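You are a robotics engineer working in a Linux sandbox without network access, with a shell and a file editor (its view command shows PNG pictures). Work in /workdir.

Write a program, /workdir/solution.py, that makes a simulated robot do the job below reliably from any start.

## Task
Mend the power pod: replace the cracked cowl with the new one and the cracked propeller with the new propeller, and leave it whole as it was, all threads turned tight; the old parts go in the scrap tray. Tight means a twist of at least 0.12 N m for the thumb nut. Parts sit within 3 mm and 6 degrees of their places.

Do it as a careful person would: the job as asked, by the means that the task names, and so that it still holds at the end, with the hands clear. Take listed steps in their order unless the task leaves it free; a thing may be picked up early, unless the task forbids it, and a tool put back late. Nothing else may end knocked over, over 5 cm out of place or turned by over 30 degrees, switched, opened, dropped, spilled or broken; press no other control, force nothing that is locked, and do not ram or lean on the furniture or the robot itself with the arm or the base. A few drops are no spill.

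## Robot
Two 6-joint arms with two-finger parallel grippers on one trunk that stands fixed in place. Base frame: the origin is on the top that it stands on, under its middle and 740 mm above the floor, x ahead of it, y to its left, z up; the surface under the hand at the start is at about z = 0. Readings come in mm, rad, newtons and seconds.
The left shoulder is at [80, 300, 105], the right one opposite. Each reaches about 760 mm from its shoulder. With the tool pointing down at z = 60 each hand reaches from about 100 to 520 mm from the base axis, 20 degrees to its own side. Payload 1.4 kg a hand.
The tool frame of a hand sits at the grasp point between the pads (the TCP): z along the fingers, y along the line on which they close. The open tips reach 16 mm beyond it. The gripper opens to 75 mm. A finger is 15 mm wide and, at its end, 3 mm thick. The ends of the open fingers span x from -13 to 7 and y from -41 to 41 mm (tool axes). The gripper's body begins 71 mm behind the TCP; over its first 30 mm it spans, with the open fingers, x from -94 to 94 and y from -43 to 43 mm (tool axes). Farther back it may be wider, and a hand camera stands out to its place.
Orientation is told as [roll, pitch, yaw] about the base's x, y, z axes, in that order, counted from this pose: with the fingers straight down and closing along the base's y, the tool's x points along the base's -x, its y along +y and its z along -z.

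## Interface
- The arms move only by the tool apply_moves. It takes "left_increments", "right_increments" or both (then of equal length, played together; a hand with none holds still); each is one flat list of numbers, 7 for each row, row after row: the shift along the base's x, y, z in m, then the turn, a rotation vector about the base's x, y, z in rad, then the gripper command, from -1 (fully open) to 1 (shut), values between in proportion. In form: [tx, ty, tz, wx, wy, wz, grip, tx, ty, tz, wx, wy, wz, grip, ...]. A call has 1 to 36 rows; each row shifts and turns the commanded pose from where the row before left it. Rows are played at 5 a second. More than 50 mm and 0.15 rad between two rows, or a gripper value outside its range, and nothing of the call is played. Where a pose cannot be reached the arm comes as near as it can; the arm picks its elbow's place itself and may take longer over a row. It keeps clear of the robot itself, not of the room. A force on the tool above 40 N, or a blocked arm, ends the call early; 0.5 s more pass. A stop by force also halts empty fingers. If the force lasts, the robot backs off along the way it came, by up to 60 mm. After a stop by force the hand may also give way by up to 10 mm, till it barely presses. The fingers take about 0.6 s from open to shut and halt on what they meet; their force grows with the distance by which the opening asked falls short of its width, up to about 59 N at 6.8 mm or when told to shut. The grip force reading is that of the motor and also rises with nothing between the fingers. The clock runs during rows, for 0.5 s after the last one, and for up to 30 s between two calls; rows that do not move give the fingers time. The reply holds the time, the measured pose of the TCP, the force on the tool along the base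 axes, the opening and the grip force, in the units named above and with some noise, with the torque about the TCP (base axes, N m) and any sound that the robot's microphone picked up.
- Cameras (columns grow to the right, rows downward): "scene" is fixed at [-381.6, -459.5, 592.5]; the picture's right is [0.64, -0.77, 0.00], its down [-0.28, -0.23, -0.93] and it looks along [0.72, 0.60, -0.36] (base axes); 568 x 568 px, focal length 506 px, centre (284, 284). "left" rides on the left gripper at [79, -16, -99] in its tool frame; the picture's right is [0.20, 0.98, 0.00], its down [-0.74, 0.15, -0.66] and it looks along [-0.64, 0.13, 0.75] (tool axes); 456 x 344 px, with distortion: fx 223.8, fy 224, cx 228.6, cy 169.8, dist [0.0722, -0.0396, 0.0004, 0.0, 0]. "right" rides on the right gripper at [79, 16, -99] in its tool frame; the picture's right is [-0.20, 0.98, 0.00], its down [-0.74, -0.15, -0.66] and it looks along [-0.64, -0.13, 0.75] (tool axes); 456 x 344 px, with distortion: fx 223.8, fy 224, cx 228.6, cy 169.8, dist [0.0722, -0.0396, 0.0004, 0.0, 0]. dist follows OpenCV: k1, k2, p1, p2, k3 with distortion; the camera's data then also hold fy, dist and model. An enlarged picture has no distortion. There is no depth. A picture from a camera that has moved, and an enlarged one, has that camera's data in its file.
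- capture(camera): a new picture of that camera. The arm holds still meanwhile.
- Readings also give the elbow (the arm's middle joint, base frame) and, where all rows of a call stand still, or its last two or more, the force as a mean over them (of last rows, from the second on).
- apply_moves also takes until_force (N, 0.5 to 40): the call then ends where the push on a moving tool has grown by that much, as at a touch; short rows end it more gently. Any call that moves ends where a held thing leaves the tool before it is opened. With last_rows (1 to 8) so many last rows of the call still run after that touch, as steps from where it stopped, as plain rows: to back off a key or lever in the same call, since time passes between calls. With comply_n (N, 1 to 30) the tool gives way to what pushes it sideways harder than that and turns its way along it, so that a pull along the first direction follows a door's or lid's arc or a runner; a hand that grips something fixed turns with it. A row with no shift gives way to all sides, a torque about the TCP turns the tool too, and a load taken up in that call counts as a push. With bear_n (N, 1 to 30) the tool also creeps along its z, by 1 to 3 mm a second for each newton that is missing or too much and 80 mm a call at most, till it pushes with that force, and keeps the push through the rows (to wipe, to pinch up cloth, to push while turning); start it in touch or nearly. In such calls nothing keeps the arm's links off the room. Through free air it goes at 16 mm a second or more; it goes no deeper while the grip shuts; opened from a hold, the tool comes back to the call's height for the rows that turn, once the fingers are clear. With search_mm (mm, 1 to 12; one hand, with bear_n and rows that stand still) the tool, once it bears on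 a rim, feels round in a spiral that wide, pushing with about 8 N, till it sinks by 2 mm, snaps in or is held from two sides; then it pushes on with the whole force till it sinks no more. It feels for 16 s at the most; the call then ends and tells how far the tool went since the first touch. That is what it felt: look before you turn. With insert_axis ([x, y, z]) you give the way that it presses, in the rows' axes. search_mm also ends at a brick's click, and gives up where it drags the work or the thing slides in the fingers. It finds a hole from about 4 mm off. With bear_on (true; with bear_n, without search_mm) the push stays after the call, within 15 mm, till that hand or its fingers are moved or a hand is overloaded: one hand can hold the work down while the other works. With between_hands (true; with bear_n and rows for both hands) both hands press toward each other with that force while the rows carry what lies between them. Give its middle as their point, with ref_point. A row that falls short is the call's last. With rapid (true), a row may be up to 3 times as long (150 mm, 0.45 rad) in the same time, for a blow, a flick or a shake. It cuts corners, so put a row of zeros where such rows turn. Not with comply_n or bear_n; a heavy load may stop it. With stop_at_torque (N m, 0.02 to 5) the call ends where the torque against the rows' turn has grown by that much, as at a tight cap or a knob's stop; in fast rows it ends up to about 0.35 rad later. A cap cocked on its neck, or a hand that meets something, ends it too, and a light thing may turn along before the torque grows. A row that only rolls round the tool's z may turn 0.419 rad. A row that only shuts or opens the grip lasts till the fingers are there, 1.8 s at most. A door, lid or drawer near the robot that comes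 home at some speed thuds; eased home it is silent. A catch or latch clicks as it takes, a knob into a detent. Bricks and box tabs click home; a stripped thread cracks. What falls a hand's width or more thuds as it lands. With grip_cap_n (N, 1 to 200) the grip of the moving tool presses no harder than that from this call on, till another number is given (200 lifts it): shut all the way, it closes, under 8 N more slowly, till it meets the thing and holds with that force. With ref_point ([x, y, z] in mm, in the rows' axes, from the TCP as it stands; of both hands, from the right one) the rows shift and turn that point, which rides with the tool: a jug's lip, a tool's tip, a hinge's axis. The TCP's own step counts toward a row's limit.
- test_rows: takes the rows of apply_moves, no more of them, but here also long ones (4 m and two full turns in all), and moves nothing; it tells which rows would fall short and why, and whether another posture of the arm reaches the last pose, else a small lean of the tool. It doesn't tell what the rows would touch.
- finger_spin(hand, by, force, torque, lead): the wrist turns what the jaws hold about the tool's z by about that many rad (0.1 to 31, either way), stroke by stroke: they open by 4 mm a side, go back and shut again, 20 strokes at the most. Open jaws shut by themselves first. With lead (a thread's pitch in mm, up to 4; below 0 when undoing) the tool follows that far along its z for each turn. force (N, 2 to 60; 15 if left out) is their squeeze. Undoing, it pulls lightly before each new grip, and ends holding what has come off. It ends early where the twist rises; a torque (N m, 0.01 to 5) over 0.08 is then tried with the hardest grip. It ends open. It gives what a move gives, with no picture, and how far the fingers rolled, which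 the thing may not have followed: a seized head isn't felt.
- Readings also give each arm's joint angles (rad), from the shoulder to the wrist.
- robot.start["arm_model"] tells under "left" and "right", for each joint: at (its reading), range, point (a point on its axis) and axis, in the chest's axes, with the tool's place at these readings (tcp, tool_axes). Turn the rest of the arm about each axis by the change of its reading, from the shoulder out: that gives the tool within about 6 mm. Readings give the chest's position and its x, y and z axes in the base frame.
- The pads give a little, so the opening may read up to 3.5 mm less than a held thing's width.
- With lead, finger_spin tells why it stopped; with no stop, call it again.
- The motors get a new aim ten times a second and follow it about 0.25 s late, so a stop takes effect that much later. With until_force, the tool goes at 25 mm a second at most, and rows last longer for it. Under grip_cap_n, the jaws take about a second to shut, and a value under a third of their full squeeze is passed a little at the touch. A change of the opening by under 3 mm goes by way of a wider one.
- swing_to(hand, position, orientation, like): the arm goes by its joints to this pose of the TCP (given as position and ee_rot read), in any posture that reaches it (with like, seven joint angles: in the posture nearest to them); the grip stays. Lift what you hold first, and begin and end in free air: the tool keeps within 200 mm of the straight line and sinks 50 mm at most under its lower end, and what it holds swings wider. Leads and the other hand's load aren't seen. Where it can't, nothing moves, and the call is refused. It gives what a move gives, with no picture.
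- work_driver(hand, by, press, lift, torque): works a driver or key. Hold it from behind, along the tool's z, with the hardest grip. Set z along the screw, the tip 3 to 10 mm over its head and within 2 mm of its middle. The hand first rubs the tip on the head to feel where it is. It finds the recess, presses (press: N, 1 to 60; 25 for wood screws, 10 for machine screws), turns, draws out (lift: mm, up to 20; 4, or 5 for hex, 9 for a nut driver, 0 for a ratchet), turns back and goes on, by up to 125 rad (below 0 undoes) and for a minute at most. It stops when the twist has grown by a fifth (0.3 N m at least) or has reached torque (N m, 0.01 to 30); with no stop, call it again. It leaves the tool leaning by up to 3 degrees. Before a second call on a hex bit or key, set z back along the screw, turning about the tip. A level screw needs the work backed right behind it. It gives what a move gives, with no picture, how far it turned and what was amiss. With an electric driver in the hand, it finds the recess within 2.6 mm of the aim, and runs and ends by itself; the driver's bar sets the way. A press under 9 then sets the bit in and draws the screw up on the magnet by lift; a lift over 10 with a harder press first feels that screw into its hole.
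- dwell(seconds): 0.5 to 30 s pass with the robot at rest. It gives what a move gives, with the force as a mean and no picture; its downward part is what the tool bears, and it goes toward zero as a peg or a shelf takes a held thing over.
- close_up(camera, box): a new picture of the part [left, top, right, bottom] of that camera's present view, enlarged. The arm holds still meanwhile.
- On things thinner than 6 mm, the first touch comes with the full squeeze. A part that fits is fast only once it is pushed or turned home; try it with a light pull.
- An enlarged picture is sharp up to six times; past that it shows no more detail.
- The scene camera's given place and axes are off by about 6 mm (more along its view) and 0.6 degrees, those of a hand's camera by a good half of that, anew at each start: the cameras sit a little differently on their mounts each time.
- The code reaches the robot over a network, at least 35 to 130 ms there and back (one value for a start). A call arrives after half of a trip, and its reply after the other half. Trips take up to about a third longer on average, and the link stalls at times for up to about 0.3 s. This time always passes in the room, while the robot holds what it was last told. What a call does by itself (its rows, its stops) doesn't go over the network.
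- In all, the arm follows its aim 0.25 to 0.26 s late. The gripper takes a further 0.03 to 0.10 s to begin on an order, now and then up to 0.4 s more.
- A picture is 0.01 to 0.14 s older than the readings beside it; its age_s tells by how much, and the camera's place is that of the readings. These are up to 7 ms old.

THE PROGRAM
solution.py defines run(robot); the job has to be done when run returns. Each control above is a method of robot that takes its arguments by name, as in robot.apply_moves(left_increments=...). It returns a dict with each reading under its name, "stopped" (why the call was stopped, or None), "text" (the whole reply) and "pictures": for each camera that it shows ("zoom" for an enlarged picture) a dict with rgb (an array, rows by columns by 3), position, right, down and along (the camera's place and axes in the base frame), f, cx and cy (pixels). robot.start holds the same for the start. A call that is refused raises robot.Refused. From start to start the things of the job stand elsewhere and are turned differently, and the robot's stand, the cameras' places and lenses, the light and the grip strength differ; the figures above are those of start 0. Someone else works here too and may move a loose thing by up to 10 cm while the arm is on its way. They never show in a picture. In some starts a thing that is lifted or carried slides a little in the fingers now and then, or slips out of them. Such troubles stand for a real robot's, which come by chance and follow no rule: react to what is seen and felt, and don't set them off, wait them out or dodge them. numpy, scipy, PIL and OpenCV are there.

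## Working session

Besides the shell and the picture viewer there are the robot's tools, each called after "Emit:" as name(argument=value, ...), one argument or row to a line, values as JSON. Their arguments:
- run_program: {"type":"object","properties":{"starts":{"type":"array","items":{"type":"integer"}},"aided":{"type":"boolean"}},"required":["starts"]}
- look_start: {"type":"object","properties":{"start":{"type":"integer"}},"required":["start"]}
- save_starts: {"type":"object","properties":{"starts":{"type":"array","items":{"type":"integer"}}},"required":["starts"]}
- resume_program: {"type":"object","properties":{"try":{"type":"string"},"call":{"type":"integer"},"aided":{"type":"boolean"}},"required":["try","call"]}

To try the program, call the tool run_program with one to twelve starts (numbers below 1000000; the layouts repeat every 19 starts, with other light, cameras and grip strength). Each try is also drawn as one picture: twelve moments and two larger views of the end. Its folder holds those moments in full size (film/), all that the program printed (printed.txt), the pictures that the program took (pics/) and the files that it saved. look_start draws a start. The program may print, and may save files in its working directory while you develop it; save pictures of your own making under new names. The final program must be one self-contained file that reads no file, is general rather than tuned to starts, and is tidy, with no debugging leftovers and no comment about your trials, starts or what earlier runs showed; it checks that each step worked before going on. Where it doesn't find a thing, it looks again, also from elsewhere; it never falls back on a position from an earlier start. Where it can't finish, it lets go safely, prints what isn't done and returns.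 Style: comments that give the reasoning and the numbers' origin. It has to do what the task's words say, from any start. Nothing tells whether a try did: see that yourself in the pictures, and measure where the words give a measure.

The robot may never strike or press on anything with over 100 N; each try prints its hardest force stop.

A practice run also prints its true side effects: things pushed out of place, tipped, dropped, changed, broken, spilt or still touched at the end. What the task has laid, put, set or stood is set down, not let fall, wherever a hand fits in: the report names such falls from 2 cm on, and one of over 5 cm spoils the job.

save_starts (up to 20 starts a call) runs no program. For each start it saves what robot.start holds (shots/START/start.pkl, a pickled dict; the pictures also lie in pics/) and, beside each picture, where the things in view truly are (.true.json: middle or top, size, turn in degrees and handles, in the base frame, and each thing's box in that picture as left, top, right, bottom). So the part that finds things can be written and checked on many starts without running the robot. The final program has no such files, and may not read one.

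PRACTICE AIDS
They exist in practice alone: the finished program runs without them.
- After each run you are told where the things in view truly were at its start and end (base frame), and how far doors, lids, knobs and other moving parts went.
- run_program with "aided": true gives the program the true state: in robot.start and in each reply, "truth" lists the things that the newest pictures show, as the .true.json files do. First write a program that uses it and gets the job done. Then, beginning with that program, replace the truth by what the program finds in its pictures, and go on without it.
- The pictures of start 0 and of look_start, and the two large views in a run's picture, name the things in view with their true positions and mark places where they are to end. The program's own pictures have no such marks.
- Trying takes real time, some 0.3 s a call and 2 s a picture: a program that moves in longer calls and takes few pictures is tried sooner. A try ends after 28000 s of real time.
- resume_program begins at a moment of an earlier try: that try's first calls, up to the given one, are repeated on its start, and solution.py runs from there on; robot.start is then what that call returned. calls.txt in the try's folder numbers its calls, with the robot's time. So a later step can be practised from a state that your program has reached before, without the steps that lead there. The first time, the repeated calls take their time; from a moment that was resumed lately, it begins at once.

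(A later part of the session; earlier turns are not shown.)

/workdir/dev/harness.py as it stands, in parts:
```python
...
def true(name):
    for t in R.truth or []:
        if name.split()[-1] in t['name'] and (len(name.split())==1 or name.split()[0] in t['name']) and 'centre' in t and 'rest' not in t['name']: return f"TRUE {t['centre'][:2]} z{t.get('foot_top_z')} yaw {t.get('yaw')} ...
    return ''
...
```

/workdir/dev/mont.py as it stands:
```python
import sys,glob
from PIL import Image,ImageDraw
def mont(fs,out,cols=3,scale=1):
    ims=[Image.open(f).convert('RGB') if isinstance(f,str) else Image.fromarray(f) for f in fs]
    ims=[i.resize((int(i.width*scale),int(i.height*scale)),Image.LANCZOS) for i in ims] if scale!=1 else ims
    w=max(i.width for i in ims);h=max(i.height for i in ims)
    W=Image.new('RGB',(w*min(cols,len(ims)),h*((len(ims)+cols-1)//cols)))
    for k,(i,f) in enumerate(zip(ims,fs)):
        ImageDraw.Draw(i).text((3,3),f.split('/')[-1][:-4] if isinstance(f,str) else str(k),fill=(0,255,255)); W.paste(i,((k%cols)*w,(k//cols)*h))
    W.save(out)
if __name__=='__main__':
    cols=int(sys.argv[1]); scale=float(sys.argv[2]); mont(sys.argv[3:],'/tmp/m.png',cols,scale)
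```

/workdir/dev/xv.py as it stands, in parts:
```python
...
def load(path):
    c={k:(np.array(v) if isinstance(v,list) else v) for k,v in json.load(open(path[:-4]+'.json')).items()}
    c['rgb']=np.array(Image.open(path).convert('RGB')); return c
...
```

```bash
cd /workdir/dev; head -c 29000 src/60_job.py
```

```text
# ---------------------------------------------------------------------- job

class Job(Bench):
    """Takes the pod apart from the top, and builds it up again with the new parts."""

    LEANS = np.radians([0, 4, 8, 12, 16, 20, 25, 30, 35])
    TURNS = np.radians([0, 20, -20, 40, -40, 60, -60, 80, -80, 100, -100])      # of the hand, from facing outward
    OVER_SHAFT = SHAFT_TIP + 6.0
    THREAD = 6.0                # mm, and as many turns: from where the nut takes the thread to where it is tight
    TIGHT = 0.38                # N m: the 0.12 asked for, and well over the 0.15 that friction adds to the reading

    def __init__(self, robot):
        super().__init__(robot)
        self.cluttered = []     # spots that turned out not to be bare
        self.steps = [(self.cone, TABLE), (self.nut, TABLE), (self.washer, TABLE), (self.old_propeller, SCRAP),
                      (self.backplate, TABLE), (self.old_cowl, SCRAP),
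                      (self.new_cowl, POD), (self.backplate, POD), (self.new_propeller, POD), (self.washer, POD),
                      (self.nut, POD), (self.cone, POD)]

    # Planning. A grasp is the pose of the thing in the tool frame.

    @staticmethod
    def gripping(thing, pose, yaw, lean):
        """The tool's pose on a thing. Leaning, the near corner of the fingertips is lowest, so the grip moves toward it."""
        axes, tip = tool_axes(yaw, lean), np.array([5 * np.sin(lean), 0, Fingers.TIP])
        return frame(pose[:3, 3] + (thing.level + (Fingers.NEAR - tip[0]) * np.sin(lean)) * Z - axes @ tip, axes)

    def plan(self, thing, destination):
        """The grasp with the least lean by which the hand can both take the thing and deliver it."""
        outward = self.arm.azimuth(thing.pose[:3, 3])
        # Scrap gets some lean to spare, which is reach in case the tray is moved off meanwhile.
        for lean in self.LEANS[self.LEANS > 15 * DEG if destination == SCRAP and thing.place == POD else slice(None)]:
            yaws = outward + self.TURNS
            if isinstance(thing.body, Propeller):
                # The blades pass out between the fingers; there is room for 17 degrees of skew if need be.
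                skews = (0, 17, -17) if lean > 18 * DEG else (0,)
                yaws = [yaw_of(thing.pose) + (side + skew) * DEG for skew in skews for side in (90, -90)]
            for yaw in yaws:
                grasp = inverse(self.gripping(thing, thing.pose, yaw, lean)) @ thing.pose
                if self.workable(thing, thing.place, thing.pose, grasp):
                    if next(self.places(thing, destination, grasp), None) is not None:
                        return grasp
                    if not thing.body.period:
                        break
        raise Trouble(f"the {self.arm.name} hand has no way to get the {thing} {destination}")

    def workable(self, thing, place, pose, grasp):
        """Whether the hand can go straight down to the thing at this pose and up again."""
        arm, tool = self.arm, pose @ inverse(grasp)
        if place == POD:
            return arm.reaches([lifted(tool, 3)], 0.01) and self.turn_on_shaft(thing, pose, grasp) is not None
        points = carry(tool, Fingers(thing.opening).hull())
        if pose is not thing.pose:
            body = thing.body
            points = np.vstack([points, carry(pose, list(product(body.high[0] * np.r_[-1, 1], np.linspace(-1, 1, 15) * body.high[1], [0])))])
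        return (all(distance_to(*other, points) > 4 for other in self.bodies(but=thing))
                and arm.reaches([lifted(tool, -10), lifted(tool, thing.headroom)]) and arm.clear_of_itself(tool, thing.opening))

    def turn_on_shaft(self, thing, pose, grasp):
        """The turn from its seat in which a part can pass the shaft's tip. Lean gains height only to a hand that faces outward."""
        tool, axis = pose @ inverse(grasp), pose[:3, 3]
        aside = wrap(yaw_of(tool) - self.arm.azimuth(axis))
        for turn in -aside * np.linspace(0, 1, 4) if isinstance(thing.body, Propeller) else [0.0]:
            if self.arm.reaches([about(axis, turn * Z, (self.OVER_SHAFT - thing.seat) * Z) @ tool], 0.045):
                return turn
        return None

    def places(self, thing, destination, grasp):
        """The poses that a thing so gripped can be given at its destination, best first."""
        arm = self.arm
        if destination == POD:
            spots = [self.seated(thing)]
        elif destination == SCRAP:
            # The propeller lies along one side of the tray, and the cowl stands beside it.
            across, along = (38, (0,)) if thing.body.period else (20, (-65, 0, 65))
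            spots = [self.tray.pose @ frame((x, y, Tray.FLOOR)) for x in (-across, across) for y in along]
            spots.sort(key=lambda spot: abs(norm(spot[:3, 3] - arm.foot) - 320))
        else:
            spots = self.parking(thing)
        for spot in spots:
            point = spot[:3, 3]
            yaws = arm.azimuth(point) - yaw_of(inverse(grasp)) + self.TURNS
            if thing.body.period and destination != TABLE:
                yaws = sorted(yaw_of(spot) + np.r_[0, np.pi], key=lambda yaw: abs(wrap(yaw - yaws[0])))
            for yaw in yaws:
                if all(norm(point - other) > 45 for other in self.cluttered) and self.workable(thing, destination, upright(point, yaw), grasp):
                    yield upright(point, yaw)

    def parking(self, thing):
        """Spots of the table near the pod with room round them; no farther out than 260 mm, to keep off what stands behind."""
        others, costs = self.bodies(but=thing), []
        for radius, angle in product((185, 210, 235, 260), np.radians(range(-70, 71, 7))):
            point = self.arm.foot + radius * heading(angle)
            room = min(distance_to(*other, point[None]) for other in others) - thing.body.width / 2
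            if room > 25 and not self.in_tray(point):
                costs.append((norm(point - self.stand[:3, 3]) + 4 * max(55 - room, 0) + max(220 - radius, 0), tuple(point)))
        return [frame(point) for _, point in sorted(costs)[:25]]

    # Taking

    def fetch(self, thing, destination):
        """Go over the thing, look at it once more (it may have been moved), grip it and lift it clear."""
        for _ in range(5):
            arm, expected = self.arm, thing.pose
            grasp = self.plan(thing, destination)
            tool = expected @ inverse(grasp)
            arm.travel(arm.at_height(tool, tool[2, 3] + thing.headroom), thing.opening)
            self.locate(thing)
            moved = difference(thing.pose, expected)
            if self.arm is arm and norm(moved[:3]) < 12 and norm(moved[3:]) < 6 * DEG and norm((arm.pose - tool)[:2, 3]) < 15:
                break
            self.use(arm)
        else:
            raise Trouble(f"the {thing} is not where it is sought")
        tool, was = thing.pose @ inverse(grasp), thing.place
        if thing.flat and was != POD and thing.floor <= Tray.FLOOR:
            # Resting the fingertips beside a flat part tells its height better than the picture does.
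            floor = lifted(tool, -thing.level)
            arm.move(lifted(floor, 8), pace=8)
            over = arm.touch_down(floor)
            if over > 4.5:
                raise Trouble(f"the fingers came down on the {thing}")
            thing.pose = lifted(thing.pose, over)
            arm.push(lifted(floor, over + 1.2))
        else:
            arm.move(arm.at_height(tool, tool[2, 3] + 7), pace=8)
            arm.move(tool, pace=4)
        arm.grip(0)
        self.take_hold(thing)
        if was == POD:
            turn = self.turn_on_shaft(thing, thing.pose, grasp) or 0.0
            turned = about(thing.pose[:3, 3], turn * Z, 2 * Z) @ tool
            self.lift(turned, lifted(turned, self.OVER_SHAFT - thing.seat - 2))
        else:
            self.lift(lifted(arm.pose, 12), lifted(arm.pose, thing.headroom))

    def locate(self, thing):
        """Bring the thing's pose up to date from just above it."""
        if thing.place == POD:
            self.sight_pod()
            seen = self.examine(self.arm, thing, thing.pose, 5) if thing.body.period else None
            thing.pose = thing.pose if seen is None else self.seated(thing, yaw_of(seen))
            return
        seen = self.examine(self.arm, thing, thing.pose, 18)
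        self.search(thing) if seen is None else self.note(thing, seen)

    def take_hold(self, thing):
        arm = self.arm
        if not thing.fills(arm.gap):
            raise Trouble(f"the fingers did not close on the {thing}")
        arm.held, arm.grasp, thing.place = thing, inverse(arm.pose) @ thing.pose, HAND
        arm.grasp[1, 3] = 0         # the fingers have centred it

    def lift(self, *goals):
        arm = self.arm
        arm.push(*goals, pace=6)
        if not arm.held.fills(arm.gap) or goals[-1][2, 3] - arm.pose[2, 3] > 12:
            raise Trouble(f"the {arm.held} did not come up")

    def check_hold(self):
        """See how the thing sits in the fingers now, for it may have slid."""
        arm = self.arm
        thing, body, guess = arm.held, arm.held.body, arm.pose @ arm.grasp
        if not thing.fills(arm.gap):
            raise Trouble(f"the {thing} is out of the fingers")
        half = max(body.width / 2 + 7, 30 if body.period else 0)
        view = arm.look(carry(guess, list(product((-half, half), (-half, half), (-6, body.height + 6)))))
        view.blockers = [(Fingers(body.width + 1), arm.pose)]
        view.leniency = 0.4         # anything may lie behind a held part, the white leaflet too
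        fit = track(view, body, guess, 4, 2 * DEG, 3 * DEG if body.period else None)
        if fit.share < 0.6:
            # Between two pads a thing can slide along them and tip about the line on which they close.
            tipped = [about(arm.pose[:3, 3], angle * arm.pose[:3, 1]) @ guess for angle in np.radians([-16, -8, 0, 8, 16])]
            slid = best(track(view, body, pose, 12, 4 * DEG, 6 * DEG if body.period else None) for pose in tipped)
            fit = slid if slid.share > fit.share + 0.15 else fit
        if fit.share < 0.4:
            raise Trouble(f"the {thing} cannot be made out in the fingers")
        sunk = (fit.pose[:3, 3] - guess[:3, 3]) @ guess[:3, 2]
        arm.grasp = inverse(arm.pose) @ fit.pose
        if thing.flat and not body.period and abs(sunk) < 3:
            self.correct_height(-sunk)

    def correct_height(self, rise):
        """A picture tells a part's direction finely but its distance only to 3 mm; a height known by touch settles that."""
        arm = self.arm
        sight = centre_of(arm.held.body, arm.grasp) - arm.camera[:3, 3]
        arm.grasp = frame(sight * rise / (sight @ arm.grasp[:3, 2])) @ arm.grasp

    # Putting down

    def set_down(self, thing, destination):
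        """Stand the thing on a bare spot of the table or in the tray, by touch, and see that it lies there."""
        arm = self.arm
        if destination == SCRAP:
            self.aimed_at(self.tray.pose[:3, 3])
            self.locate(self.tray)
        for pose in self.places(thing, destination, arm.grasp):
            tool = pose @ inverse(arm.grasp)
            arm.travel(arm.at_height(tool, tool[2, 3] + 115))
            if destination == SCRAP or self.is_bare(pose[:3, 3], thing.body.width / 2 + 22):
                break
            self.cluttered.append(pose[:3, 3])
        else:
            raise Trouble(f"there is no place for the {thing} {destination}")
        self.check_hold()
        tool = pose @ inverse(arm.grasp)
        arm.move(lifted(tool, thing.headroom), lifted(tool, 10))
        if arm.touch_down(tool) > 7:
            raise Trouble(f"the {thing} came down on something")
        thing.floor = pose[2, 3]
        self.release(thing, destination)
        self.locate(thing)
        if destination == SCRAP and not self.in_tray(thing.pose[:3, 3]):
            thing.place = TABLE
            raise Trouble(f"the {thing} did not end in the tray")

    def release(self, thing, place):
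        arm = self.arm
        arm.push(lifted(arm.pose, -0.5))
        pose, tool = arm.pose @ arm.grasp, arm.pose
        arm.grip(min(thing.opening, thing.body.width + 11))
        arm.held, thing.place = None, place
        thing.pose = self.seated(thing, yaw_of(pose)) if place == POD else upright(pose[:3, 3], yaw_of(pose))
        arm.move(arm.at_height(tool, tool[2, 3] + 10), arm.at_height(tool, tool[2, 3] + thing.headroom), pace=10)

    def put_on(self, thing):
        """Bring the part over the shaft, feel it on, press it onto its seat and let go."""
        arm = self.arm
        seat = next(self.places(thing, POD, arm.grasp), None)
        if seat is None:
            raise Trouble(f"the {thing} cannot be put on as it is held")
        over = upright(seat[:3, 3], yaw_of(seat) + self.turn_on_shaft(thing, seat, arm.grasp))
        tool = lifted(over, self.OVER_SHAFT - thing.seat) @ inverse(arm.grasp)
        arm.travel(arm.at_height(tool, tool[2, 3] + 6))
        self.find_shaft(lifted(over, SHAFT_TIP - thing.seat))
        if thing is self.nut:
            seat = lifted(seat, self.THREAD)
        else:
            arm.push(lifted(over, 4) @ inverse(arm.grasp), lifted(seat, 4) @ inverse(arm.grasp), pace=5)
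        arm.heard.clear()
        for depth in (6, 8, 11, 14, None):
            if depth is None:
                raise Trouble(f"the {thing} does not go home")
            self.press(seat, depth, twist=0 if depth == 6 or thing.body.period else 8 * DEG, circle=0 if depth == 6 else 2.0)
            home = (arm.pose @ arm.grasp)[2, 3] - seat[2, 3] < 2.5
            if home and (thing is not self.cone or arm.heard[-1:] == ["snap"]):
                break
        self.release(thing, POD)

    def press(self, pose, depth, twist, circle):
        """Aim the held part that deep past a pose, and there work it to and fro and round a little circle."""
        arm = self.arm
        phases = np.linspace(0, 1, 11)[1:] * np.pi if circle else []
        shakes = [about(pose[:3, 3], twist * np.sin(2 * phase) * Z, circle * np.sin(phase) * heading(4 * phase) - phase / 2 * Z)
                  for phase in phases]
        deep = lifted(pose, -depth) @ inverse(arm.grasp)
        arm.push(deep, *(shake @ deep for shake in shakes), *([lifted(deep, -4)] if circle else []))

    def find_shaft(self, tip):
        """Peck at the shaft's tip till the bore takes it. It does from 1.2 mm off, and a move ends about that far astray."""
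        arm = self.arm
        outward, shift = rotation(yaw_of(arm.pose) * Z), np.zeros(3)
        # The pictures are least sure along the sight, so the pecks spread that way first.
        offsets = [(0, 0), (0, 0), (1.3, 0), (-1.3, 0), (0, 0), (0, 1.3), (0, -1.3), (2.5, 0), (0, 0), (-2.5, 0), (1.5, 1.5), (-1.5, -1.5)]
        for count, offset in enumerate(offsets):
            if count % 4 == 0:
                self.check_hold()
                self.sight_pod()
                arm.move(lifted(tip, 4.5) @ inverse(arm.grasp), pace=5)
            aim = frame(outward @ (*offset, 0)) @ tip
            arm.aim = arm.joints
            arm.push(frame(shift + 3 * Z) @ aim @ inverse(arm.grasp))
            self.press(frame(shift) @ aim, 4.7, twist=12 * DEG, circle=1.5)
            off = (arm.pose @ arm.grasp - aim)[:3, 3]
            if off[2] < -4.5:
                return
            shift -= 0.5 * off * (1, 1, 0)
            # Stuck, it rests on the tip's chamfer, which tells its height in the fingers.
            if count % 4 == 0 and abs(off[2] + 0.8) > 1:
                self.correct_height(-0.7 * (off[2] + 0.8))
            arm.push(lifted(tip, 4.5) @ inverse(arm.grasp))
        raise Trouble(f"the {arm.held} does not find the shaft")

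    # The thumb nut. The robot's own finger_spin sinks onto the washer here, so the strokes are made by hand.

    def stroke(self, rise):
        """The grip on the seated nut, and how far the hand can swing to each side of it while rising by so much."""
        seat = self.seated(self.nut)
        for lean, swing in product(self.LEANS, np.radians([100, 88, 76, 64])):
            tool = self.gripping(self.nut, seat, self.arm.azimuth(seat[:3, 3]), lean)
            if self.arm.reaches([about(seat[:3, 3], side * swing * Z, rise * Z) @ tool for side in (-1, 0, 1)]):
                return tool, swing, lean
        raise Trouble("the hand cannot swing round the nut")

    def arc(self, tool, start, end, step):
        """Postures round the shaft between two (angle, rise) pairs."""
        count = int(np.ceil(abs(end[0] - start[0]) / step))
        goals = [about(self.stand[:3, 3], angle * Z, rise * Z) @ tool for angle, rise in np.linspace(start, end, count + 1)[1:]]
        return self.arm.path(goals, 40, turn=0.45)

    def go_to_nut(self, tool, angle):
        arm = self.arm
        arm.travel(arm.at_height(tool, tool[2, 3] + 25), self.nut.opening)
        self.sight_pod()
        arm.move(lifted(tool, 2), pace=6)
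        arm.follow(self.arc(tool, (0, 2), (angle, 2), 0.14))

    def unscrew(self):
        """Undo the nut stroke by stroke, with a light pull after each, till it comes up."""
        arm, nut, axis = self.arm, self.nut, self.stand[:3, 3]
        tool, swing, lean = self.stroke(self.THREAD + 2)
        quick = 0.35 / (1 + lean / (20 * DEG))      # a leaning wrist goes a long way round
        self.go_to_nut(tool, -swing)
        for turns in np.arange(0, 2 * self.THREAD, swing / np.pi):
            start, end = (-swing, min(turns, self.THREAD)), (swing, min(turns + swing / np.pi, self.THREAD))
            arm.move(about(axis, -swing * Z, start[1] * Z) @ tool)
            rows = [arm.aim, *self.arc(tool, start, end, quick if turns else 0.12)]
            arm.follow(rows + rows[-1:], [0] * (len(rows) + 1), rapid=True)
            if not nut.fills(arm.gap):
                raise Trouble("the fingers lost the nut")
            before = arm.pose[2, 3]
            if turns > self.THREAD - 2:
                arm.push(about(axis, swing * Z, (end[1] + 6) * Z) @ tool)
            if arm.pose[2, 3] - before > 3.5:
                nut.pose = lifted(self.seated(nut), self.THREAD + arm.pose[2, 3] - before)
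                self.take_hold(nut)
                return self.lift(arm.at_height(arm.pose, tool[2, 3] + self.OVER_SHAFT - nut.seat))
            rows = [arm.aim, *self.arc(tool, end, (-swing, end[1]), quick)]
            arm.follow(rows, [nut.opening] * len(rows), rapid=True)
        raise Trouble("the nut does not come off")

    def tighten(self):
        """Run the nut down, then turn it on in small steps till the twist is there."""
        arm, nut, axis = self.arm, self.nut, self.stand[:3, 3]
        tool, swing, lean = self.stroke(3)
        quick = 0.35 / (1 + lean / (20 * DEG))
        self.go_to_nut(tool, swing)
        for turns in np.arange(0, 2 * self.THREAD, swing / np.pi):
            arm.move(about(axis, swing * Z, Z) @ tool)
            arm.grip(0)
            if not nut.fills(arm.gap):
                raise Trouble("the fingers did not close on the nut")
            # Fingers that slip on a tight nut walk off it, so the last strokes are slow enough to stop in time.
            rows = self.arc(tool, (swing, 0), (-swing, -0.5), quick if turns + swing / np.pi < self.THREAD - 0.7 else 0.11)
            stop = arm.play(rows + rows[-1:], rapid=True, stop_at_torque=0.17)
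            if stop and "torque" not in stop:
                raise Trouble(f"the hand was stopped at the nut ({stop})")
            tight = bool(stop or arm.torque[2] > 0.2) and self.snug()
            if tight:
                arm.push(arm.pose)
            angle = wrap(yaw_of(arm.pose) - yaw_of(tool))
            rows = [arm.aim, *self.arc(tool, (angle, 0), (0 if tight else swing, 1), quick)]
            arm.follow(rows, [nut.opening] * len(rows), rapid=True)
            if tight:
                return arm.move(arm.at_height(tool, tool[2, 3] + nut.headroom), pace=8)
        raise Trouble("the nut does not get tight")

    def snug(self):
        """The wrist gives 1 degree for 0.2 N m, so steps of 1.5 degrees build the twist up gently."""
        arm, start = self.arm, self.arm.pose
        for step in range(1, 11):
            arm.push(about(self.stand[:3, 3], -1.5 * DEG * step * Z) @ start)
            if arm.torque[2] > self.TIGHT:
                return True
        return False

    # The whole

    def transfer(self, thing, destination):
        """Get a thing to its destination; after a mishap, from wherever it has got to."""
        for attempt in range(5):
            try:
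                if attempt:
                    self.recover()
                if thing.place != destination:
                    ends = [thing.pose, {POD: self.stand, SCRAP: self.tray.pose, TABLE: thing.pose}[destination]]
                    self.use(self.arms_for(*(pose[:3, 3] for pose in ends))[0])
                    self.unscrew() if thing is self.nut and thing.place == POD else self.fetch(thing, destination)
                    self.put_on(thing) if destination == POD else self.set_down(thing, destination)
                if thing is self.nut and destination == POD:
                    self.tighten()
                return
            except Trouble as trouble:
                print(f"Trouble with the {thing}: {trouble}.")
        raise Trouble(f"the {thing} could not be got {destination}")

    def recover(self):
        """Empty the hand safely: what it still holds is set down on the table."""
        arm = self.arm
        thing = arm.held
        if thing and thing.fills(arm.gap):
            pose = arm.pose @ arm.grasp
            if norm((pose - self.stand)[:2, 3]) < 10 and pose[2, 3] < self.OVER_SHAFT:
                arm.push(arm.at_height(arm.pose, arm.pose[2, 3] + self.OVER_SHAFT - pose[2, 3]), pace=6)
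            return self.set_down(thing, TABLE)
        if thing:
            pose = arm.pose @ arm.grasp
            arm.held, thing.place, thing.floor = None, TABLE, 0.0
            thing.pose = upright(pose[:3, 3] * (1, 1, 0), yaw_of(pose))
        arm.grip(min(max(arm.gap + 10, 30), arm.OPEN))

    def work(self):
        self.take_stock()
        while self.steps:
            self.transfer(*self.steps[0])
            print("The {} is {}.".format(*self.steps.pop(0)))
        self.withdraw()


def run(robot):
    job = Job(robot)
    try:
        job.work()
    except Trouble as trouble:
        print(f"Stopped: {trouble}.")
```

```bash
cd /workdir/dev; cat harness.py build.py ed.py lg.sh tl.py; ls /workdir /workdir/runs | head -80
```

```text
# development harness: logs every fit, pickles the job at each step
import sys,pickle,os,time,traceback; sys.path.insert(0,'/workdir/dev')
import numpy as np, cv2, core
from core import *
from dbg import overlay,ps
from PIL import Image
np.set_printoptions(precision=1,suppress=True,linewidth=200)
LOG=None; SHOTS=[]; T0=time.time()
def log(*a):
    global LOG
    if LOG is None: LOG=open('log.txt','w')
    print(f'[{R.n} {R.t:.0f}s]',*a,file=LOG,flush=True)
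class Rb:
    def __init__(s,robot,n=0): s._r=robot; s.n=n; s.start=robot.start; s.Refused=robot.Refused; s.t=0; s.truth=robot.start.get('truth')
    def __getattr__(s,k):
        if k.startswith('__'): raise AttributeError(k)
        f=getattr(s._r,k)
        def g(**kw):
            s.n+=1; r=f(**kw); s.t=r.get('time_s',s.t)
            if r.get('truth'):
                s.truth=r['truth']; print(s.n,s.t,[(t['name'],t['centre'],t['yaw'],t['tilt']) for t in s.truth if 'centre' in t and 'tilt' in t and any(w in t['name'] for w in ('cowl','prop','nut','wash','spinner','tray'))],file=open('truth.txt','a'))
            if k=='apply_moves':
                h='right' if 'right_increments' in kw else 'left'; rows=len(kw[h+'_increments'])//7
                extra={a:v for a,v in r.items() if a not in('text','pictures','truth','time_s','stopped','arm_model') and not a.startswith(('left_','right_','chest','stopped')) and 'joints allow' not in a}
                fr=[x.name for x in traceback.extract_stack()[:-1] if x.filename.endswith('core.py') and x.name not in('play','follow','work','transfer','<genexpr>')]
                arm=JOB.arms[h=='right']; q=np.array(r[h+'_joint angles'])[arm.used]
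                log('    mv','/'.join(fr[-3:]),rows,ps(arm.true_pose(q)),'F',np.array(r[h+'_force']),'Tz',r[h+'_torque'][2],'gap',r[h+'_finger_gap'],r['stopped'] or '',extra or '')
            return r
        return g
    def __getstate__(s): return {'n':s.n}
def true(name):
    for t in R.truth or []:
        if name.split()[-1] in t['name'] and (len(name.split())==1 or name.split()[0] in t['name']) and 'centre' in t and 'rest' not in t['name']: return f"TRUE {t['centre'][:2]} z{t.get('foot_top_z')} yaw {t.get('yaw')} tilt {t.get('tilt')}"
    return ''
FITS=[]
_track=core.track
def track_(view,body,guess,*a,**k):
    f=_track(view,body,guess,*a,**k); FITS.append((view,body,guess,f,a,k)); return f
core.track=track_
def flush(tag):
    groups={}
    for x in FITS: groups.setdefault(id(x[0]),[]).append(x)
    FITS.clear()
    for g in groups.values():
        v,b,guess,f,a,k=max(g,key=lambda x:x[3].share*x[3].count)
        n=len(SHOTS); SHOTS.append(tag); os.makedirs('fits',exist_ok=True)
        im=overlay(v,[(b,f.pose)],1); cv2.putText(im,f'{n} {tag} {f.share:.2f}',(3,14),0,0.5,(255,0,255),1); Image.fromarray(im).save(f'fits/{n:03d}.jpg',quality=88)
        v2=pickle.loads(pickle.dumps(v)); v2.rgb=v2.rgb.astype(np.uint8); pickle.dump((tag,v2,b,guess,f,a,k),open(f'fits/{n:03d}.pkl','wb'))
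        log(f'  fit {n}',tag,f'{f.share:.2f}/{f.count:.0f}',ps(f.pose),'d',difference(f.pose,guess)[:3])
def hook(cls,name,after=None,before=None):
    old=getattr(cls,name)
    def new(self,*a,**k):
        if before: before(self,*a,**k)
        r=None
        try: r=old(self,*a,**k); return r
        finally:
            if after: after(self,r,*a,**k)
    setattr(cls,name,new)
hook(Bench,'examine',lambda s,r,cam,th,*a:(flush(f'ex {cam.name} {th}'),log('   ->',None if r is None else ps(r),true(th.name))))
hook(Bench,'sight_pod',lambda s,r:flush('pod'))
hook(Arm,'find_mount',lambda s,r:flush('mount'))
hook(Arm,'note_sighting',lambda s,r,*a:flush('cal'))
hook(Bench,'calibrate',lambda s,r:(flush('calfail'),log('CAL',s.arm.name,np.degrees(s.arm.errors[:6]),s.arm.errors[6:9],ps(s.stand))))
hook(Job,'check_hold',lambda s,r:(flush('hold'),s.arm.held and log('   grasp',ps(s.arm.grasp),'room',ps(s.arm.pose@s.arm.grasp),true(s.arm.held.name))))
hook(Job,'plan',lambda s,r,th,d:log('PLAN',th,d,None if r is None else ps(th.pose@inverse(r))))
hook(Job,'stroke',lambda s,r,*a:r and log('STROKE',np.degrees(r[1:])))
hook(Bench,'is_bare',lambda s,r,*a:log('  bare',r,a))
hook(Bench,'likely_places',lambda s,r,cam,th:log('  likely',cam.name,th,[p[:2,3].round() for p in r or []]))
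hook(Job,'recover',before=lambda s:log('RECOVER'))
def tr_init(s,*a): Exception.__init__(s,*a); log('TROUBLE',*a)
Trouble.__init__=tr_init
def save(s,th,d):
    k=12-len(s.steps); pickle.dump(s,open(f'state{k}.pkl','wb')); log('STEP',k,th,d,f'real {time.time()-T0:.0f}')
    if k>=STOP: raise SystemExit
hook(Job,'transfer',before=save)
STOP=99
def go(robot,state=None,stop=99,main=None):
    global R,JOB,STOP
    STOP=stop; R=Rb(robot)
    try:
        if state:
            JOB=pickle.load(open('/workdir/runs/'+state+'.pkl','rb')); R.n=JOB.scene.robot.n
            for c in [JOB.scene,*JOB.arms]: c.robot=R
            JOB.take_stock=lambda:None; Job.__getstate__=lambda s:{k:v for k,v in s.__dict__.items() if k!='take_stock'}
        else: JOB=Job(R)
        if main: main(JOB)
        else:
            try: JOB.work()
            except Trouble as t: print('Stopped:',t); log('STOPPED',t)
    except SystemExit: pass
    log('END',f'real {time.time()-T0:.0f}')
import sys,glob,os
d=os.path.dirname(os.path.abspath(__file__))
src=''.join(open(f).read() for f in sorted(glob.glob(d+'/src/*.py')))
open(d+'/core.py','w').write(src)
if len(sys.argv)>1 and sys.argv[1]=='final': open(d+'/../solution.py','w').write(src)
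def sub(f,a,b,n=1):
    s=open('/workdir/dev/src/'+f).read(); assert a in s,(f,a); open('/workdir/dev/src/'+f,'w').write(s.replace(a,b,n))
def cut(f,a,b,new=''):
    s=open('/workdir/dev/src/'+f).read(); i=s.index(a); j=s.index(b,i) if b else len(s); open('/workdir/dev/src/'+f,'w').write(s[:i]+new+s[j:])
#!/bin/bash
# lg.sh RUN FROM TO : log lines between call numbers
awk -v a=$2 -v b=$3 '{n=substr($1,2)+0; if(n>=a&&n<=b) print}' /workdir/runs/$1/log.txt | sed -E 's/^\[([0-9]+) [0-9]+s\] +/\1 /; s/ +/ /g; s/\[ /[/g; s/ \]/]/g; s/\/push / /; s/^([0-9]+) mv /\1 /' | cut -c1-${4:-150}
import sys,ast
# tl.py RUN name : timeline of a thing's true pose
last=None
for l in open(f'/workdir/runs/{sys.argv[1]}/truth.txt'):
    n,t,r=l.split(' ',2)
    for x in ast.literal_eval(r):
        if x[0]==sys.argv[2] and (last is None or max(abs(a-b) for a,b in zip([*x[1],*x[2:]],[*last[1],*last[2:]]))>float(sys.argv[3]) ):
            print(n,t,*x[1:]); last=x
/workdir:
dev
pics
runs
shots
solution.py
start0

/workdir/runs:
002_start1
003_start5
004_start1
005_start11
005_start4
006_start0
006_start5
007_start9
009_start1
010_start1
011_start1
012_start1
013_start1
014_start1
015_start1
016_start1
017_start1
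018_start1
019_start1
020_start1
021_start1
022_start1
023_start1
024_start1
025_start1
026_start1
027_start1
028_start0
028_start5
029_start0
029_start5
030_start5
031_start0
031_start11
031_start2
031_start3
032_start1
032_start15
032_start16
032_start17
032_start18
032_start4
032_start6
032_start7
032_start8
032_start9
```

```bash
cd /workdir; grep -n "STEP\|TROUBLE\|RECOVER" runs/032_start8/log.txt; cat runs/032_start8/printed.txt | tail -30; ls runs/032_start8
```

```text
51:[39 40s] STEP 0 cone on the table real 77
72:[57 63s] STEP 1 thumb nut on the table real 108
133:[115 190s] STEP 2 washer on the table real 245
152:[132 213s] STEP 3 cracked propeller in the scrap tray real 269
175:[149 240s] STEP 4 backplate on the table real 300
194:[166 264s] STEP 5 cracked cowl in the scrap tray real 328
215:[182 293s] STEP 6 new cowl on the pod real 367
236:[199 325s] STEP 7 backplate on the pod real 411
258:[218 357s] STEP 8 new propeller on the pod real 454
279:[236 386s] STEP 9 washer on the pod real 493
301:[255 415s] STEP 10 thumb nut on the pod real 533
380:[330 560s] STEP 11 cone on the pod real 722
396:[346 584s] TROUBLE the left hand does not reach [363. 308. 148.]
397:[346 584s] RECOVER
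499:[428 657s] TROUBLE the cone is not where it is sought
500:[428 657s] RECOVER
591:[498 710s] TROUBLE the cone is not where it is sought
592:[498 710s] RECOVER
637:[543 748s] TROUBLE the cone is not where it is sought
638:[543 748s] RECOVER
706:[600 793s] TROUBLE the cone is not where it is sought
707:[600 793s] TROUBLE the cone could not be got on the pod
The cone is on the table.
The thumb nut is on the table.
The washer is on the table.
The cracked propeller is in the scrap tray.
The backplate is on the table.
The cracked cowl is in the scrap tray.
The new cowl is on the pod.
The backplate is on the pod.
The new propeller is on the pod.
The washer is on the pod.
The thumb nut is on the pod.
Trouble with the cone: the left hand does not reach [363. 308. 148.].
Trouble with the cone: the cone is not where it is sought.
Trouble with the cone: the cone is not where it is sought.
Trouble with the cone: the cone is not where it is sought.
Trouble with the cone: the cone is not where it is sought.
Stopped: the cone could not be got on the pod
calls.txt
film
film.png
fits
log.txt
pics
printed.txt
solution.py
state0.pkl
state1.pkl
state10.pkl
state11.pkl
state2.pkl
state3.pkl
state4.pkl
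state5.pkl
state6.pkl
state7.pkl
state8.pkl
state9.pkl
truth.txt
```

```bash
cd /workdir; dev/lg.sh 032_start8 330 440 190; python3 dev/tl.py 032_start8 'spinner cone' 1 | tail; head -c 600 runs/032_start8/truth.txt
```

```text
330 tighten/move 5 [364.8 308. 159.9] [0.2 -2. 1.6] F [-0.3 -0.8 -1.6] Tz 0.0 gap 37.1 
330 STEP 11 cone on the pod real 722
334 PLAN cone on the pod [271.9 448.9 28.7] [0. 0. 95.1]
335 fetch/travel 21 [269.3 448.4 81.4] [-0.4 -0.4 95.1] F [0. 0.6 1.1] Tz 0.02 gap 62.0 
336 fit 55 ex left cone 0.89/74 [270.4 448.8 1.] [0.2 0.1 32.5] d [-1.4 -0.1 0.1]
336 -> [270.4 448.8 1.] [0. 0. 32.5] TRUE [273.0, 445.0] z[0.0, 50.0] yaw -57.0 tilt 0
337 fetch/move 7 [272.3 449.7 35.5] [-0. -0. 94.9] F [-0.3 0.4 0.5] Tz -0.03 gap 62.0 
338 fetch/move 3 [270.7 448.2 27.9] [-0. 0. 94.9] F [0. 0.5 0.8] Tz -0.04 gap 62.0 
339 fetch/grip 1 [271. 448.9 27.4] [-0.1 -0. 95.5] F [0. -0.3 1.7] Tz 0.02 gap 44.0 
340 fetch/lift 9 [271.7 447.7 69.] [0.2 0.2 95.6] F [0.1 -0.4 -1.4] Tz 0.0 gap 44.0 
341 put_on/travel 36 [364.5 307.8 184.6] [3.4 1.6 -116.9] F [-3.6 0.8 -2.9] Tz 0.02 gap 44.0 
342 put_on/travel 2 [365.4 306.7 169.5] [-0.3 -0.1 -117.3] F [-0.7 -0.4 -0.7] Tz 0.01 gap 44.0 
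343 fit 56 hold 0.77/68 [364. 306.9 143.7] [-1. -0.4 -179.9] d [-1.3 0. 0.6]
343 grasp [0.7 0.1 25.9] [1.1 -0.2 62.6] room [364. 306.9 143.7] [-1. -0.4 -179.9] TRUE [367.0, 304.0] z[143.0, 194.0] yaw 90.0 tilt 1
344 fit 57 pod 0.85/217 [363.7 307.4 -0.5] [-0. -0.2 -0.3] d [-0.8 0.1 -0.5]
345 find_shaft/move 4 [364.2 308.2 157.] [-0.1 -0.7 -117.4] F [1.1 -0.4 -0.1] Tz 0.0 gap 44.0 
346 put_on/find_shaft 2 [364.1 307.4 158.] [1. -1. -117.7] F [1. -0.9 1.1] Tz 0.01 gap 44.0 
346 TROUBLE the left hand does not reach [363. 308. 148.]
346 RECOVER
347 recover 2 [364.2 307.4 159.1] [1.1 -1.2 -117.7] F [-0.5 0.1 -1.8] Tz 0.04 gap 44.0 
349 recover/set_down/travel 25 [233. 366.6 144.3] [1.3 -1. 20.8] F [0.2 -0.6 0.9] Tz -0.03 gap 44.0 
350 bare True (array([232.6, 366.3, 0.]), np.float64(45.1))
351 fit 58 hold 0.83/75 [232.8 367.7 118.7] [0.4 0.4 -42.1] d [-0. -0. 0.1]
351 grasp [0.7 0.1 25.8] [1.1 -0.3 62.9] room [232.8 367.7 118.7] [0.4 0.4 -42.1] TRUE [232.0, 365.0] z[117.0, 169.0] yaw -132.0 tilt 2
352 set_down/move 9 [234. 366.7 35.8] [0.9 -0.8 21.3] F [-0.4 0.6 0.8] Tz -0.05 gap 44.0 
353 set_down/touch_down 5 [234.3 366.4 32.3] [0.9 -0.8 21.2] F [2.2 -0.1 12.6] Tz -0.01 gap 44.0 
354 set_down/release 4 [234.2 365.9 33.] [0.9 -0.9 21.2] F [0.7 0.7 3.9] Tz 0.02 gap 44.0 
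355 set_down/release/grip 1 [234.4 366. 32.1] [0.9 -0.9 21.2] F [-0.1 0.3 0.6] Tz 0.0 gap 57.0 
356 release/move 7 [233.5 364.8 77.] [0.9 -0.5 21.2] F [-0.4 0.5 -1.7] Tz 0.01 gap 57.0 
357 fit 59 ex left cone 0.63/38 [240. 369.3 -4.8] [0. -0.1 22.7] d [6.3 3.1 -12.]
357 -> [240. 369.3 -4.8] [0. 0. 22.7] TRUE [233.0, 362.0] z[-1.0, 58.0] yaw -128.0 tilt 9
362 PLAN cone on the pod [240. 369.3 23.] [0. 0. 81.]
363 fetch/travel 20 [241.7 368.5 73.3] [-0.6 0.1 80.9] F [-0.7 0.6 0.2] Tz -0.03 gap 62.3 
364 fit 60 ex left cone 0.58/42 [231.8 367.9 3.5] [0.1 -0.2 140.6] d [-8.2 -1.4 8.3]
364 -> [231.8 367.9 3.5] [0. 0. -39.4] TRUE [233.0, 362.0] z[-1.0, 58.0] yaw -128.0 tilt 9
365 PLAN cone on the pod [231.8 367.9 31.3] [0. 0. 21.6]
366 fetch/travel 19 [231.1 368.4 78.8] [0.2 -0.4 22.] F [0.6 1.3 -0.2] Tz 0.02 gap 62.3 
367 fit 61 ex left cone 0.57/37 [240.9 369.2 -6.1] [0.1 0. 7.8] d [9.1 1.3 -9.6]
367 -> [240.9 369.2 -6.1] [0. 0. 7.8] TRUE [233.0, 362.0] z[-1.0, 58.0] yaw -128.0 tilt 9
370 PLAN cone on the pod [240.9 369.2 21.7] [0. 0. 80.9]
371 fetch/travel 20 [240.8 369.4 68.6] [-0.3 0. 80.8] F [-1.1 0.8 0.6] Tz -0.03 gap 62.3 
372 fit 62 ex left cone 0.51/38 [231.8 367.6 3.3] [0.1 -0.2 140.9] d [-9.2 -1.6 9.4]
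372 -> None TRUE [233.0, 362.0] z[-1.0, 58.0] yaw -128.0 tilt 9
373 outlooks/aimed_at/travel 17 [207.8 369.7 195.3] [-0. -12.8 21.2] F [0.7 0.3 0.1] Tz 0.02 gap 74.8 
374 likely left cone [array([227., 364.]), array([378., 176.]), array([528., 313.]), array([581., 244.])]
375 fit 63 ex left cone 0.55/32 [239. 368.3 -6.8] [-0.1 0.1 -142.] d [12.1 4.4 -6.8]
375 -> None TRUE [233.0, 362.0] z[-1.0, 58.0] yaw -128.0 tilt 9
376 fit 64 ex left cone 0.28/15 [351.3 178.2 3.4] [0. 0.1 102.9] d [-26.4 2.5 3.4]
376 -> None TRUE [233.0, 362.0] z[-1.0, 58.0] yaw -128.0 tilt 9
377 fit 65 ex left cone 0.39/7 [521.2 310.8 -11.2] [-0. 0. -138.3] d [-7.1 -2.6 -11.2]
377 -> None TRUE [233.0, 362.0] z[-1.0, 58.0] yaw -128.0 tilt 9
378 fit 66 ex left cone 0.44/35 [582.7 282.3 19.9] [0.1 0.1 86.2] d [1.7 38.2 19.9]
378 -> None TRUE [233.0, 362.0] z[-1.0, 58.0] yaw -128.0 tilt 9
379 likely scene cone [array([229., 362.]), array([155., 310.]), array([105., 177.]), array([251., 73.])]
380 fit 67 ex scene cone 0.47/44 [227.4 361. 7.8] [-0. 0.4 -43.3] d [-1.3 -1.2 7.8]
380 -> None TRUE [233.0, 362.0] z[-1.0, 58.0] yaw -128.0 tilt 9
381 fit 68 ex scene cone 0.19/16 [129. 314.8 -14.5] [-0.1 -0. 40.] d [-26.4 4.4 -14.5]
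381 -> None TRUE [233.0, 362.0] z[-1.0, 58.0] yaw -128.0 tilt 9
382 fit 69 ex scene cone 0.08/6 [129.2 160.3 1.2] [0. -0. 65.6] d [24.4 -17. 1.2]
382 -> None TRUE [233.0, 362.0] z[-1.0, 58.0] yaw -128.0 tilt 9
383 fit 70 ex scene cone 0.19/17 [257.7 83.2 14.2] [-0. 0.1 115.7] d [6.9 10.4 14.2]
383 -> None TRUE [233.0, 362.0] z[-1.0, 58.0] yaw -128.0 tilt 9
384 outlooks/aimed_at/travel 7 [149.3 433.3 195.3] [0.3 -12.9 50.2] F [0.7 0.3 0.8] Tz 0.03 gap 74.8 
385 likely left cone [array([235., 371.])]
386 fit 71 ex left cone 0.71/24 [221.7 364.9 12.2] [0. -0.1 -127.3] d [-13.4 -6.5 12.2]
386 -> [228.2 365.9 0.] [0. 0. 52.7] TRUE [233.0, 362.0] z[-1.0, 58.0] yaw -128.0 tilt 9
391 PLAN cone on the pod [228.2 365.9 27.8] [0. 0. -18.6]
392 fetch/travel 17 [226.7 363.1 76.1] [-0.1 0.4 -18.7] F [0.1 0.3 0.6] Tz 0.02 gap 62.0 
393 fit 72 ex left cone 0.49/42 [225.7 367.2 10.3] [0.1 -0. 77.4] d [-2.5 1.3 10.3]
393 -> None TRUE [233.0, 362.0] z[-1.0, 58.0] yaw -128.0 tilt 9
394 outlooks/aimed_at/travel 13 [204.6 375.1 193.] [0.1 -12.6 20.7] F [0.9 0.4 -0.3] Tz 0.02 gap 75.2 
395 likely left cone [array([227., 365.]), array([378., 179.]), array([470., 215.]), array([527., 314.])]
396 fit 73 ex left cone 0.48/40 [227. 365.8 12.7] [-0.1 -0.1 139.1] d [0.2 1.1 12.7]
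396 -> None TRUE [233.0, 362.0] z[-1.0, 58.0] yaw -128.0 tilt 9
397 fit 74 ex left cone 0.32/18 [349.1 180. 5.8] [0. -0. 135.9] d [-29.3 1.2 5.8]
397 -> None TRUE [233.0, 362.0] z[-1.0, 58.0] yaw -128.0 tilt 9
398 fit 75 ex left cone 0.26/10 [497.5 210.9 13.9] [0. -0. 22.1] d [27.4 -3.9 13.9]
398 -> None TRUE [233.0, 362.0] z[-1.0, 58.0] yaw -128.0 tilt 9
399 fit 76 ex left cone 0.32/8 [524.4 306.9 -3.8] [-0. 0. -120.2] d [-2.5 -6.9 -3.8]
399 -> None TRUE [233.0, 362.0] z[-1.0, 58.0] yaw -128.0 tilt 9
400 likely scene cone [array([229., 362.]), array([148., 291.]), array([104., 175.]), array([251., 73.])]
401 fit 77 ex scene cone 0.44/40 [227.5 360.6 7.9] [0. -0.2 135.7] d [-1.3 -1.6 7.9]
401 -> None TRUE [233.0, 362.0] z[-1.0, 58.0] yaw -128.0 tilt 9
402 fit 78 ex scene cone 0.19/15 [121.8 303.3 -4.7] [-0.1 -0. 39.4] d [-26.4 12.3 -4.7]
402 -> None TRUE [233.0, 362.0] z[-1.0, 58.0] yaw -128.0 tilt 9
403 fit 79 ex scene cone 0.09/7 [128.4 158.4 1.4] [0. -0. 65.9] d [24.5 -16.9 1.4]
403 -> None TRUE [233.0, 362.0] z[-1.0, 58.0] yaw -128.0 tilt 9
404 fit 80 ex scene cone 0.20/16 [262.8 67.4 10.9] [0. -0. -119.8] d [12. -5.4 10.9]
404 -> None TRUE [233.0, 362.0] z[-1.0, 58.0] yaw -128.0 tilt 9
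405 outlooks/aimed_at/travel 7 [151.4 431.5 194.4] [-0.4 -12.8 50.5] F [1.9 1. 1.] Tz 0.08 gap 75.2 
406 likely left cone [array([235., 371.])]
407 fit 81 ex left cone 0.68/23 [220.4 364.4 15.4] [-0. -0.1 -126.5] d [-14.3 -6.9 15.4]
407 -> [228.5 365.7 0.] [0. 0. 53.5] TRUE [233.0, 362.0] z[-1.0, 58.0] yaw -128.0 tilt 9
412 PLAN cone on the pod [228.5 365.7 27.8] [0. 0. -18.7]
413 fetch/travel 17 [226.1 364.7 75.6] [-0.1 0.4 -18.4] F [-3.9 -3.3 -3.2] Tz 0.04 gap 62.1 
414 fit 82 ex left cone 0.50/43 [224.7 367.5 9.3] [0. 0.1 71.9] d [-3.8 1.8 9.3]
414 -> None TRUE [233.0, 362.0] z[-1.0, 58.0] yaw -128.0 tilt 9
415 outlooks/aimed_at/travel 13 [206.3 371.7 194.5] [0.2 -12.8 20.8] F [-0.3 -0.3 0.7] Tz 0.0 gap 74.9 
416 likely left cone [array([227., 364.]), array([379., 177.]), array([528., 314.]), array([583., 246.])]
417 fit 83 ex left cone 0.54/32 [239.3 368.5 -6.9] [-0. 0.1 -141.2] d [12.3 4.2 -6.9]
417 -> None TRUE [233.0, 362.0] z[-1.0, 58.0] yaw -128.0 tilt 9
418 fit 84 ex left cone 0.41/16 [373.3 157.8 -10.6] [-0.1 -0. 122.4] d [-5.6 -19. -10.6]
418 -> None TRUE [233.0, 362.0] z[-1.0, 58.0] yaw -128.0 tilt 9
419 fit 85 ex left cone 0.57/16 [540.6 319.5 19.3] [0. -0. 119.7] d [12.4 5.4 19.3]
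419 -> None TRUE [233.0, 362.0] z[-1.0, 58.0] yaw -128.0 tilt 9
420 fit 86 ex left cone 0.44/34 [583.5 284.1 20.1] [0. 0.1 86.4] d [0.6 38.2 20.1]
420 -> None TRUE [233.0, 362.0] z[-1.0, 58.0] yaw -128.0 tilt 9
421 likely scene cone [array([229., 362.]), array([160., 320.]), array([130., 243.]), array([104., 174.])]
422 fit 87 ex scene cone 0.44/41 [226.9 360.3 8.4] [-0. 0.4 -43.4] d [-2.1 -2. 8.4]
422 -> None TRUE [233.0, 362.0] z[-1.0, 58.0] yaw -128.0 tilt 9
423 fit 88 ex scene cone 0.22/17 [132. 319.7 -19.1] [-0.2 -0.1 40.2] d [-27.5 -0.7 -19.1]
423 -> None TRUE [233.0, 362.0] z[-1.0, 58.0] yaw -128.0 tilt 9
424 fit 89 ex scene cone 0.07/6 [154.6 241.4 17.4] [0. 0. 54.1] d [24.8 -1.5 17.4]
424 -> None TRUE [233.0, 362.0] z[-1.0, 58.0] yaw -128.0 tilt 9
425 fit 90 ex scene cone 0.09/7 [128. 158.8 2.9] [0. -0. 65.8] d [24.3 -15.1 2.9]
425 -> None TRUE [233.0, 362.0] z[-1.0, 58.0] yaw -128.0 tilt 9
426 outlooks/aimed_at/travel 7 [150.6 431.8 194.6] [-0.1 -12.4 50.4] F [0.4 -1.5 -1.2] Tz 0.03 gap 74.9 
427 likely left cone [array([234., 371.])]
428 fit 91 ex left cone 0.69/25 [216.6 363.1 23.6] [-0.1 0.1 -126.5] d [-17.3 -7.9 23.6]
428 -> [216.6 363.1 23.6] [0. 0. 53.5] TRUE [233.0, 362.0] z[-1.0, 58.0] yaw -128.0 tilt 9
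428 TROUBLE the cone is not where it is sought
428 RECOVER
429 recover/grip 1 [150.6 431.8 194.6] [-0.1 -12.4 50.4] F [0.2 -0.7 -0.7] Tz 0.01 gap 74.9 
434 PLAN cone on the pod [216.6 363.1 51.4] [0. 0. -18.1]
435 fetch/travel 16 [214.5 362.4 99.5] [0. 0.2 -17.8] F [0.8 -0.5 0.9] Tz 0.02 gap 61.8 
436 fit 92 ex left cone 0.66/48 [227.5 367.4 15.6] [-0. -0.1 138.9] d [10.9 4.3 -8.]
436 -> [227.5 367.4 15.6] [0. 0. 138.9] TRUE [233.0, 362.0] z[-1.0, 58.0] yaw -128.0 tilt 9
437 PLAN cone on the pod [227.5 367.4 43.4] [0. 0. 21.9]
438 fetch/travel 16 [228. 368.1 90.6] [-0.3 -0.3 21.6] F [0.3 0.6 0.7] Tz -0.01 gap 61.8 
439 fit 93 ex left cone 0.52/43 [229.4 365.6 13.2] [-0.1 -0.1 139.4] d [1.9 -1.8 -2.4]
439 -> None TRUE [233.0, 362.0] z[-1.0, 58.0] yaw -128.0 tilt 9
440 outlooks/aimed_at/travel 8 [205.1 372.4 193.9] [-0. -12.2 21.9] F [0.7 0.7 1.5] Tz 0.03 gap 74.9 
339 570.5 [271.0, 445.0, 25.0] -57.0 1
340 572.9 [272.0, 445.0, 67.0] -57.0 0
341 580.6 [366.0, 306.0, 184.0] 91.0 3
342 581.6 [367.0, 304.0, 169.0] 90.0 1
345 583.4 [365.0, 306.0, 156.0] 90.0 1
347 585.3 [365.0, 305.0, 158.0] 90.0 2
349 591.0 [232.0, 365.0, 143.0] -132.0 2
352 593.5 [232.0, 363.0, 34.0] -131.0 2
353 595.2 [232.0, 363.0, 31.0] -131.0 2
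355 597.5 [233.0, 362.0, 28.0] -128.0 9
1 0 [('new cowl', [369.0, 439.0, 26.0], 21.0, 0), ('spinner backplate', [367.0, 305.0, 95.0], -90.0, 0), ('new propeller', [211.0, 425.0, 20.0], -65.0, 0), ('spinner cone', [367.0, 305.0, 124.0], -90.0, 0), ('cracked cowl', [367.0, 305.0, 62.0], -90.0, 0), ('cracked propeller', [367.0, 305.0, 103.0], -90.0, 0), ('propeller rest', [211.0, 425.0, 12.0], -65.0, 0)]
2 0 [('new cowl', [369.0, 439.0, 26.0], 21.0, 0), ('spinner backplate', [367.0, 305.0, 95.0], -90.0, 0), ('new propeller', [211.0, 425.0, 20.0], -65.0, 0), ('spinner cone', [367.0, 305.0, 124.0], -90.0, 0), ('cracked cowl', [367.0, 305
```

```bash
cd /workdir; python3 dev/mont.py 3 1 runs/032_start8/fits/059.jpg runs/032_start8/fits/060.jpg runs/032_start8/fits/063.jpg; cat shots/8/*.true.json 2>/dev/null | head -5; ls shots/8 shots/8/pics; python3 -c "
import json
for t in json.load(open('shots/8/pics/000_scene.true.json')): print(t)
" | cut -c1-330
```

```text
shots/8:
pics
start.pkl

shots/8/pics:
000_left.json
000_left.png
000_left.true.json
000_right.json
000_right.png
000_right.true.json
000_scene.json
000_scene.png
000_scene.true.json
time_s
things
```

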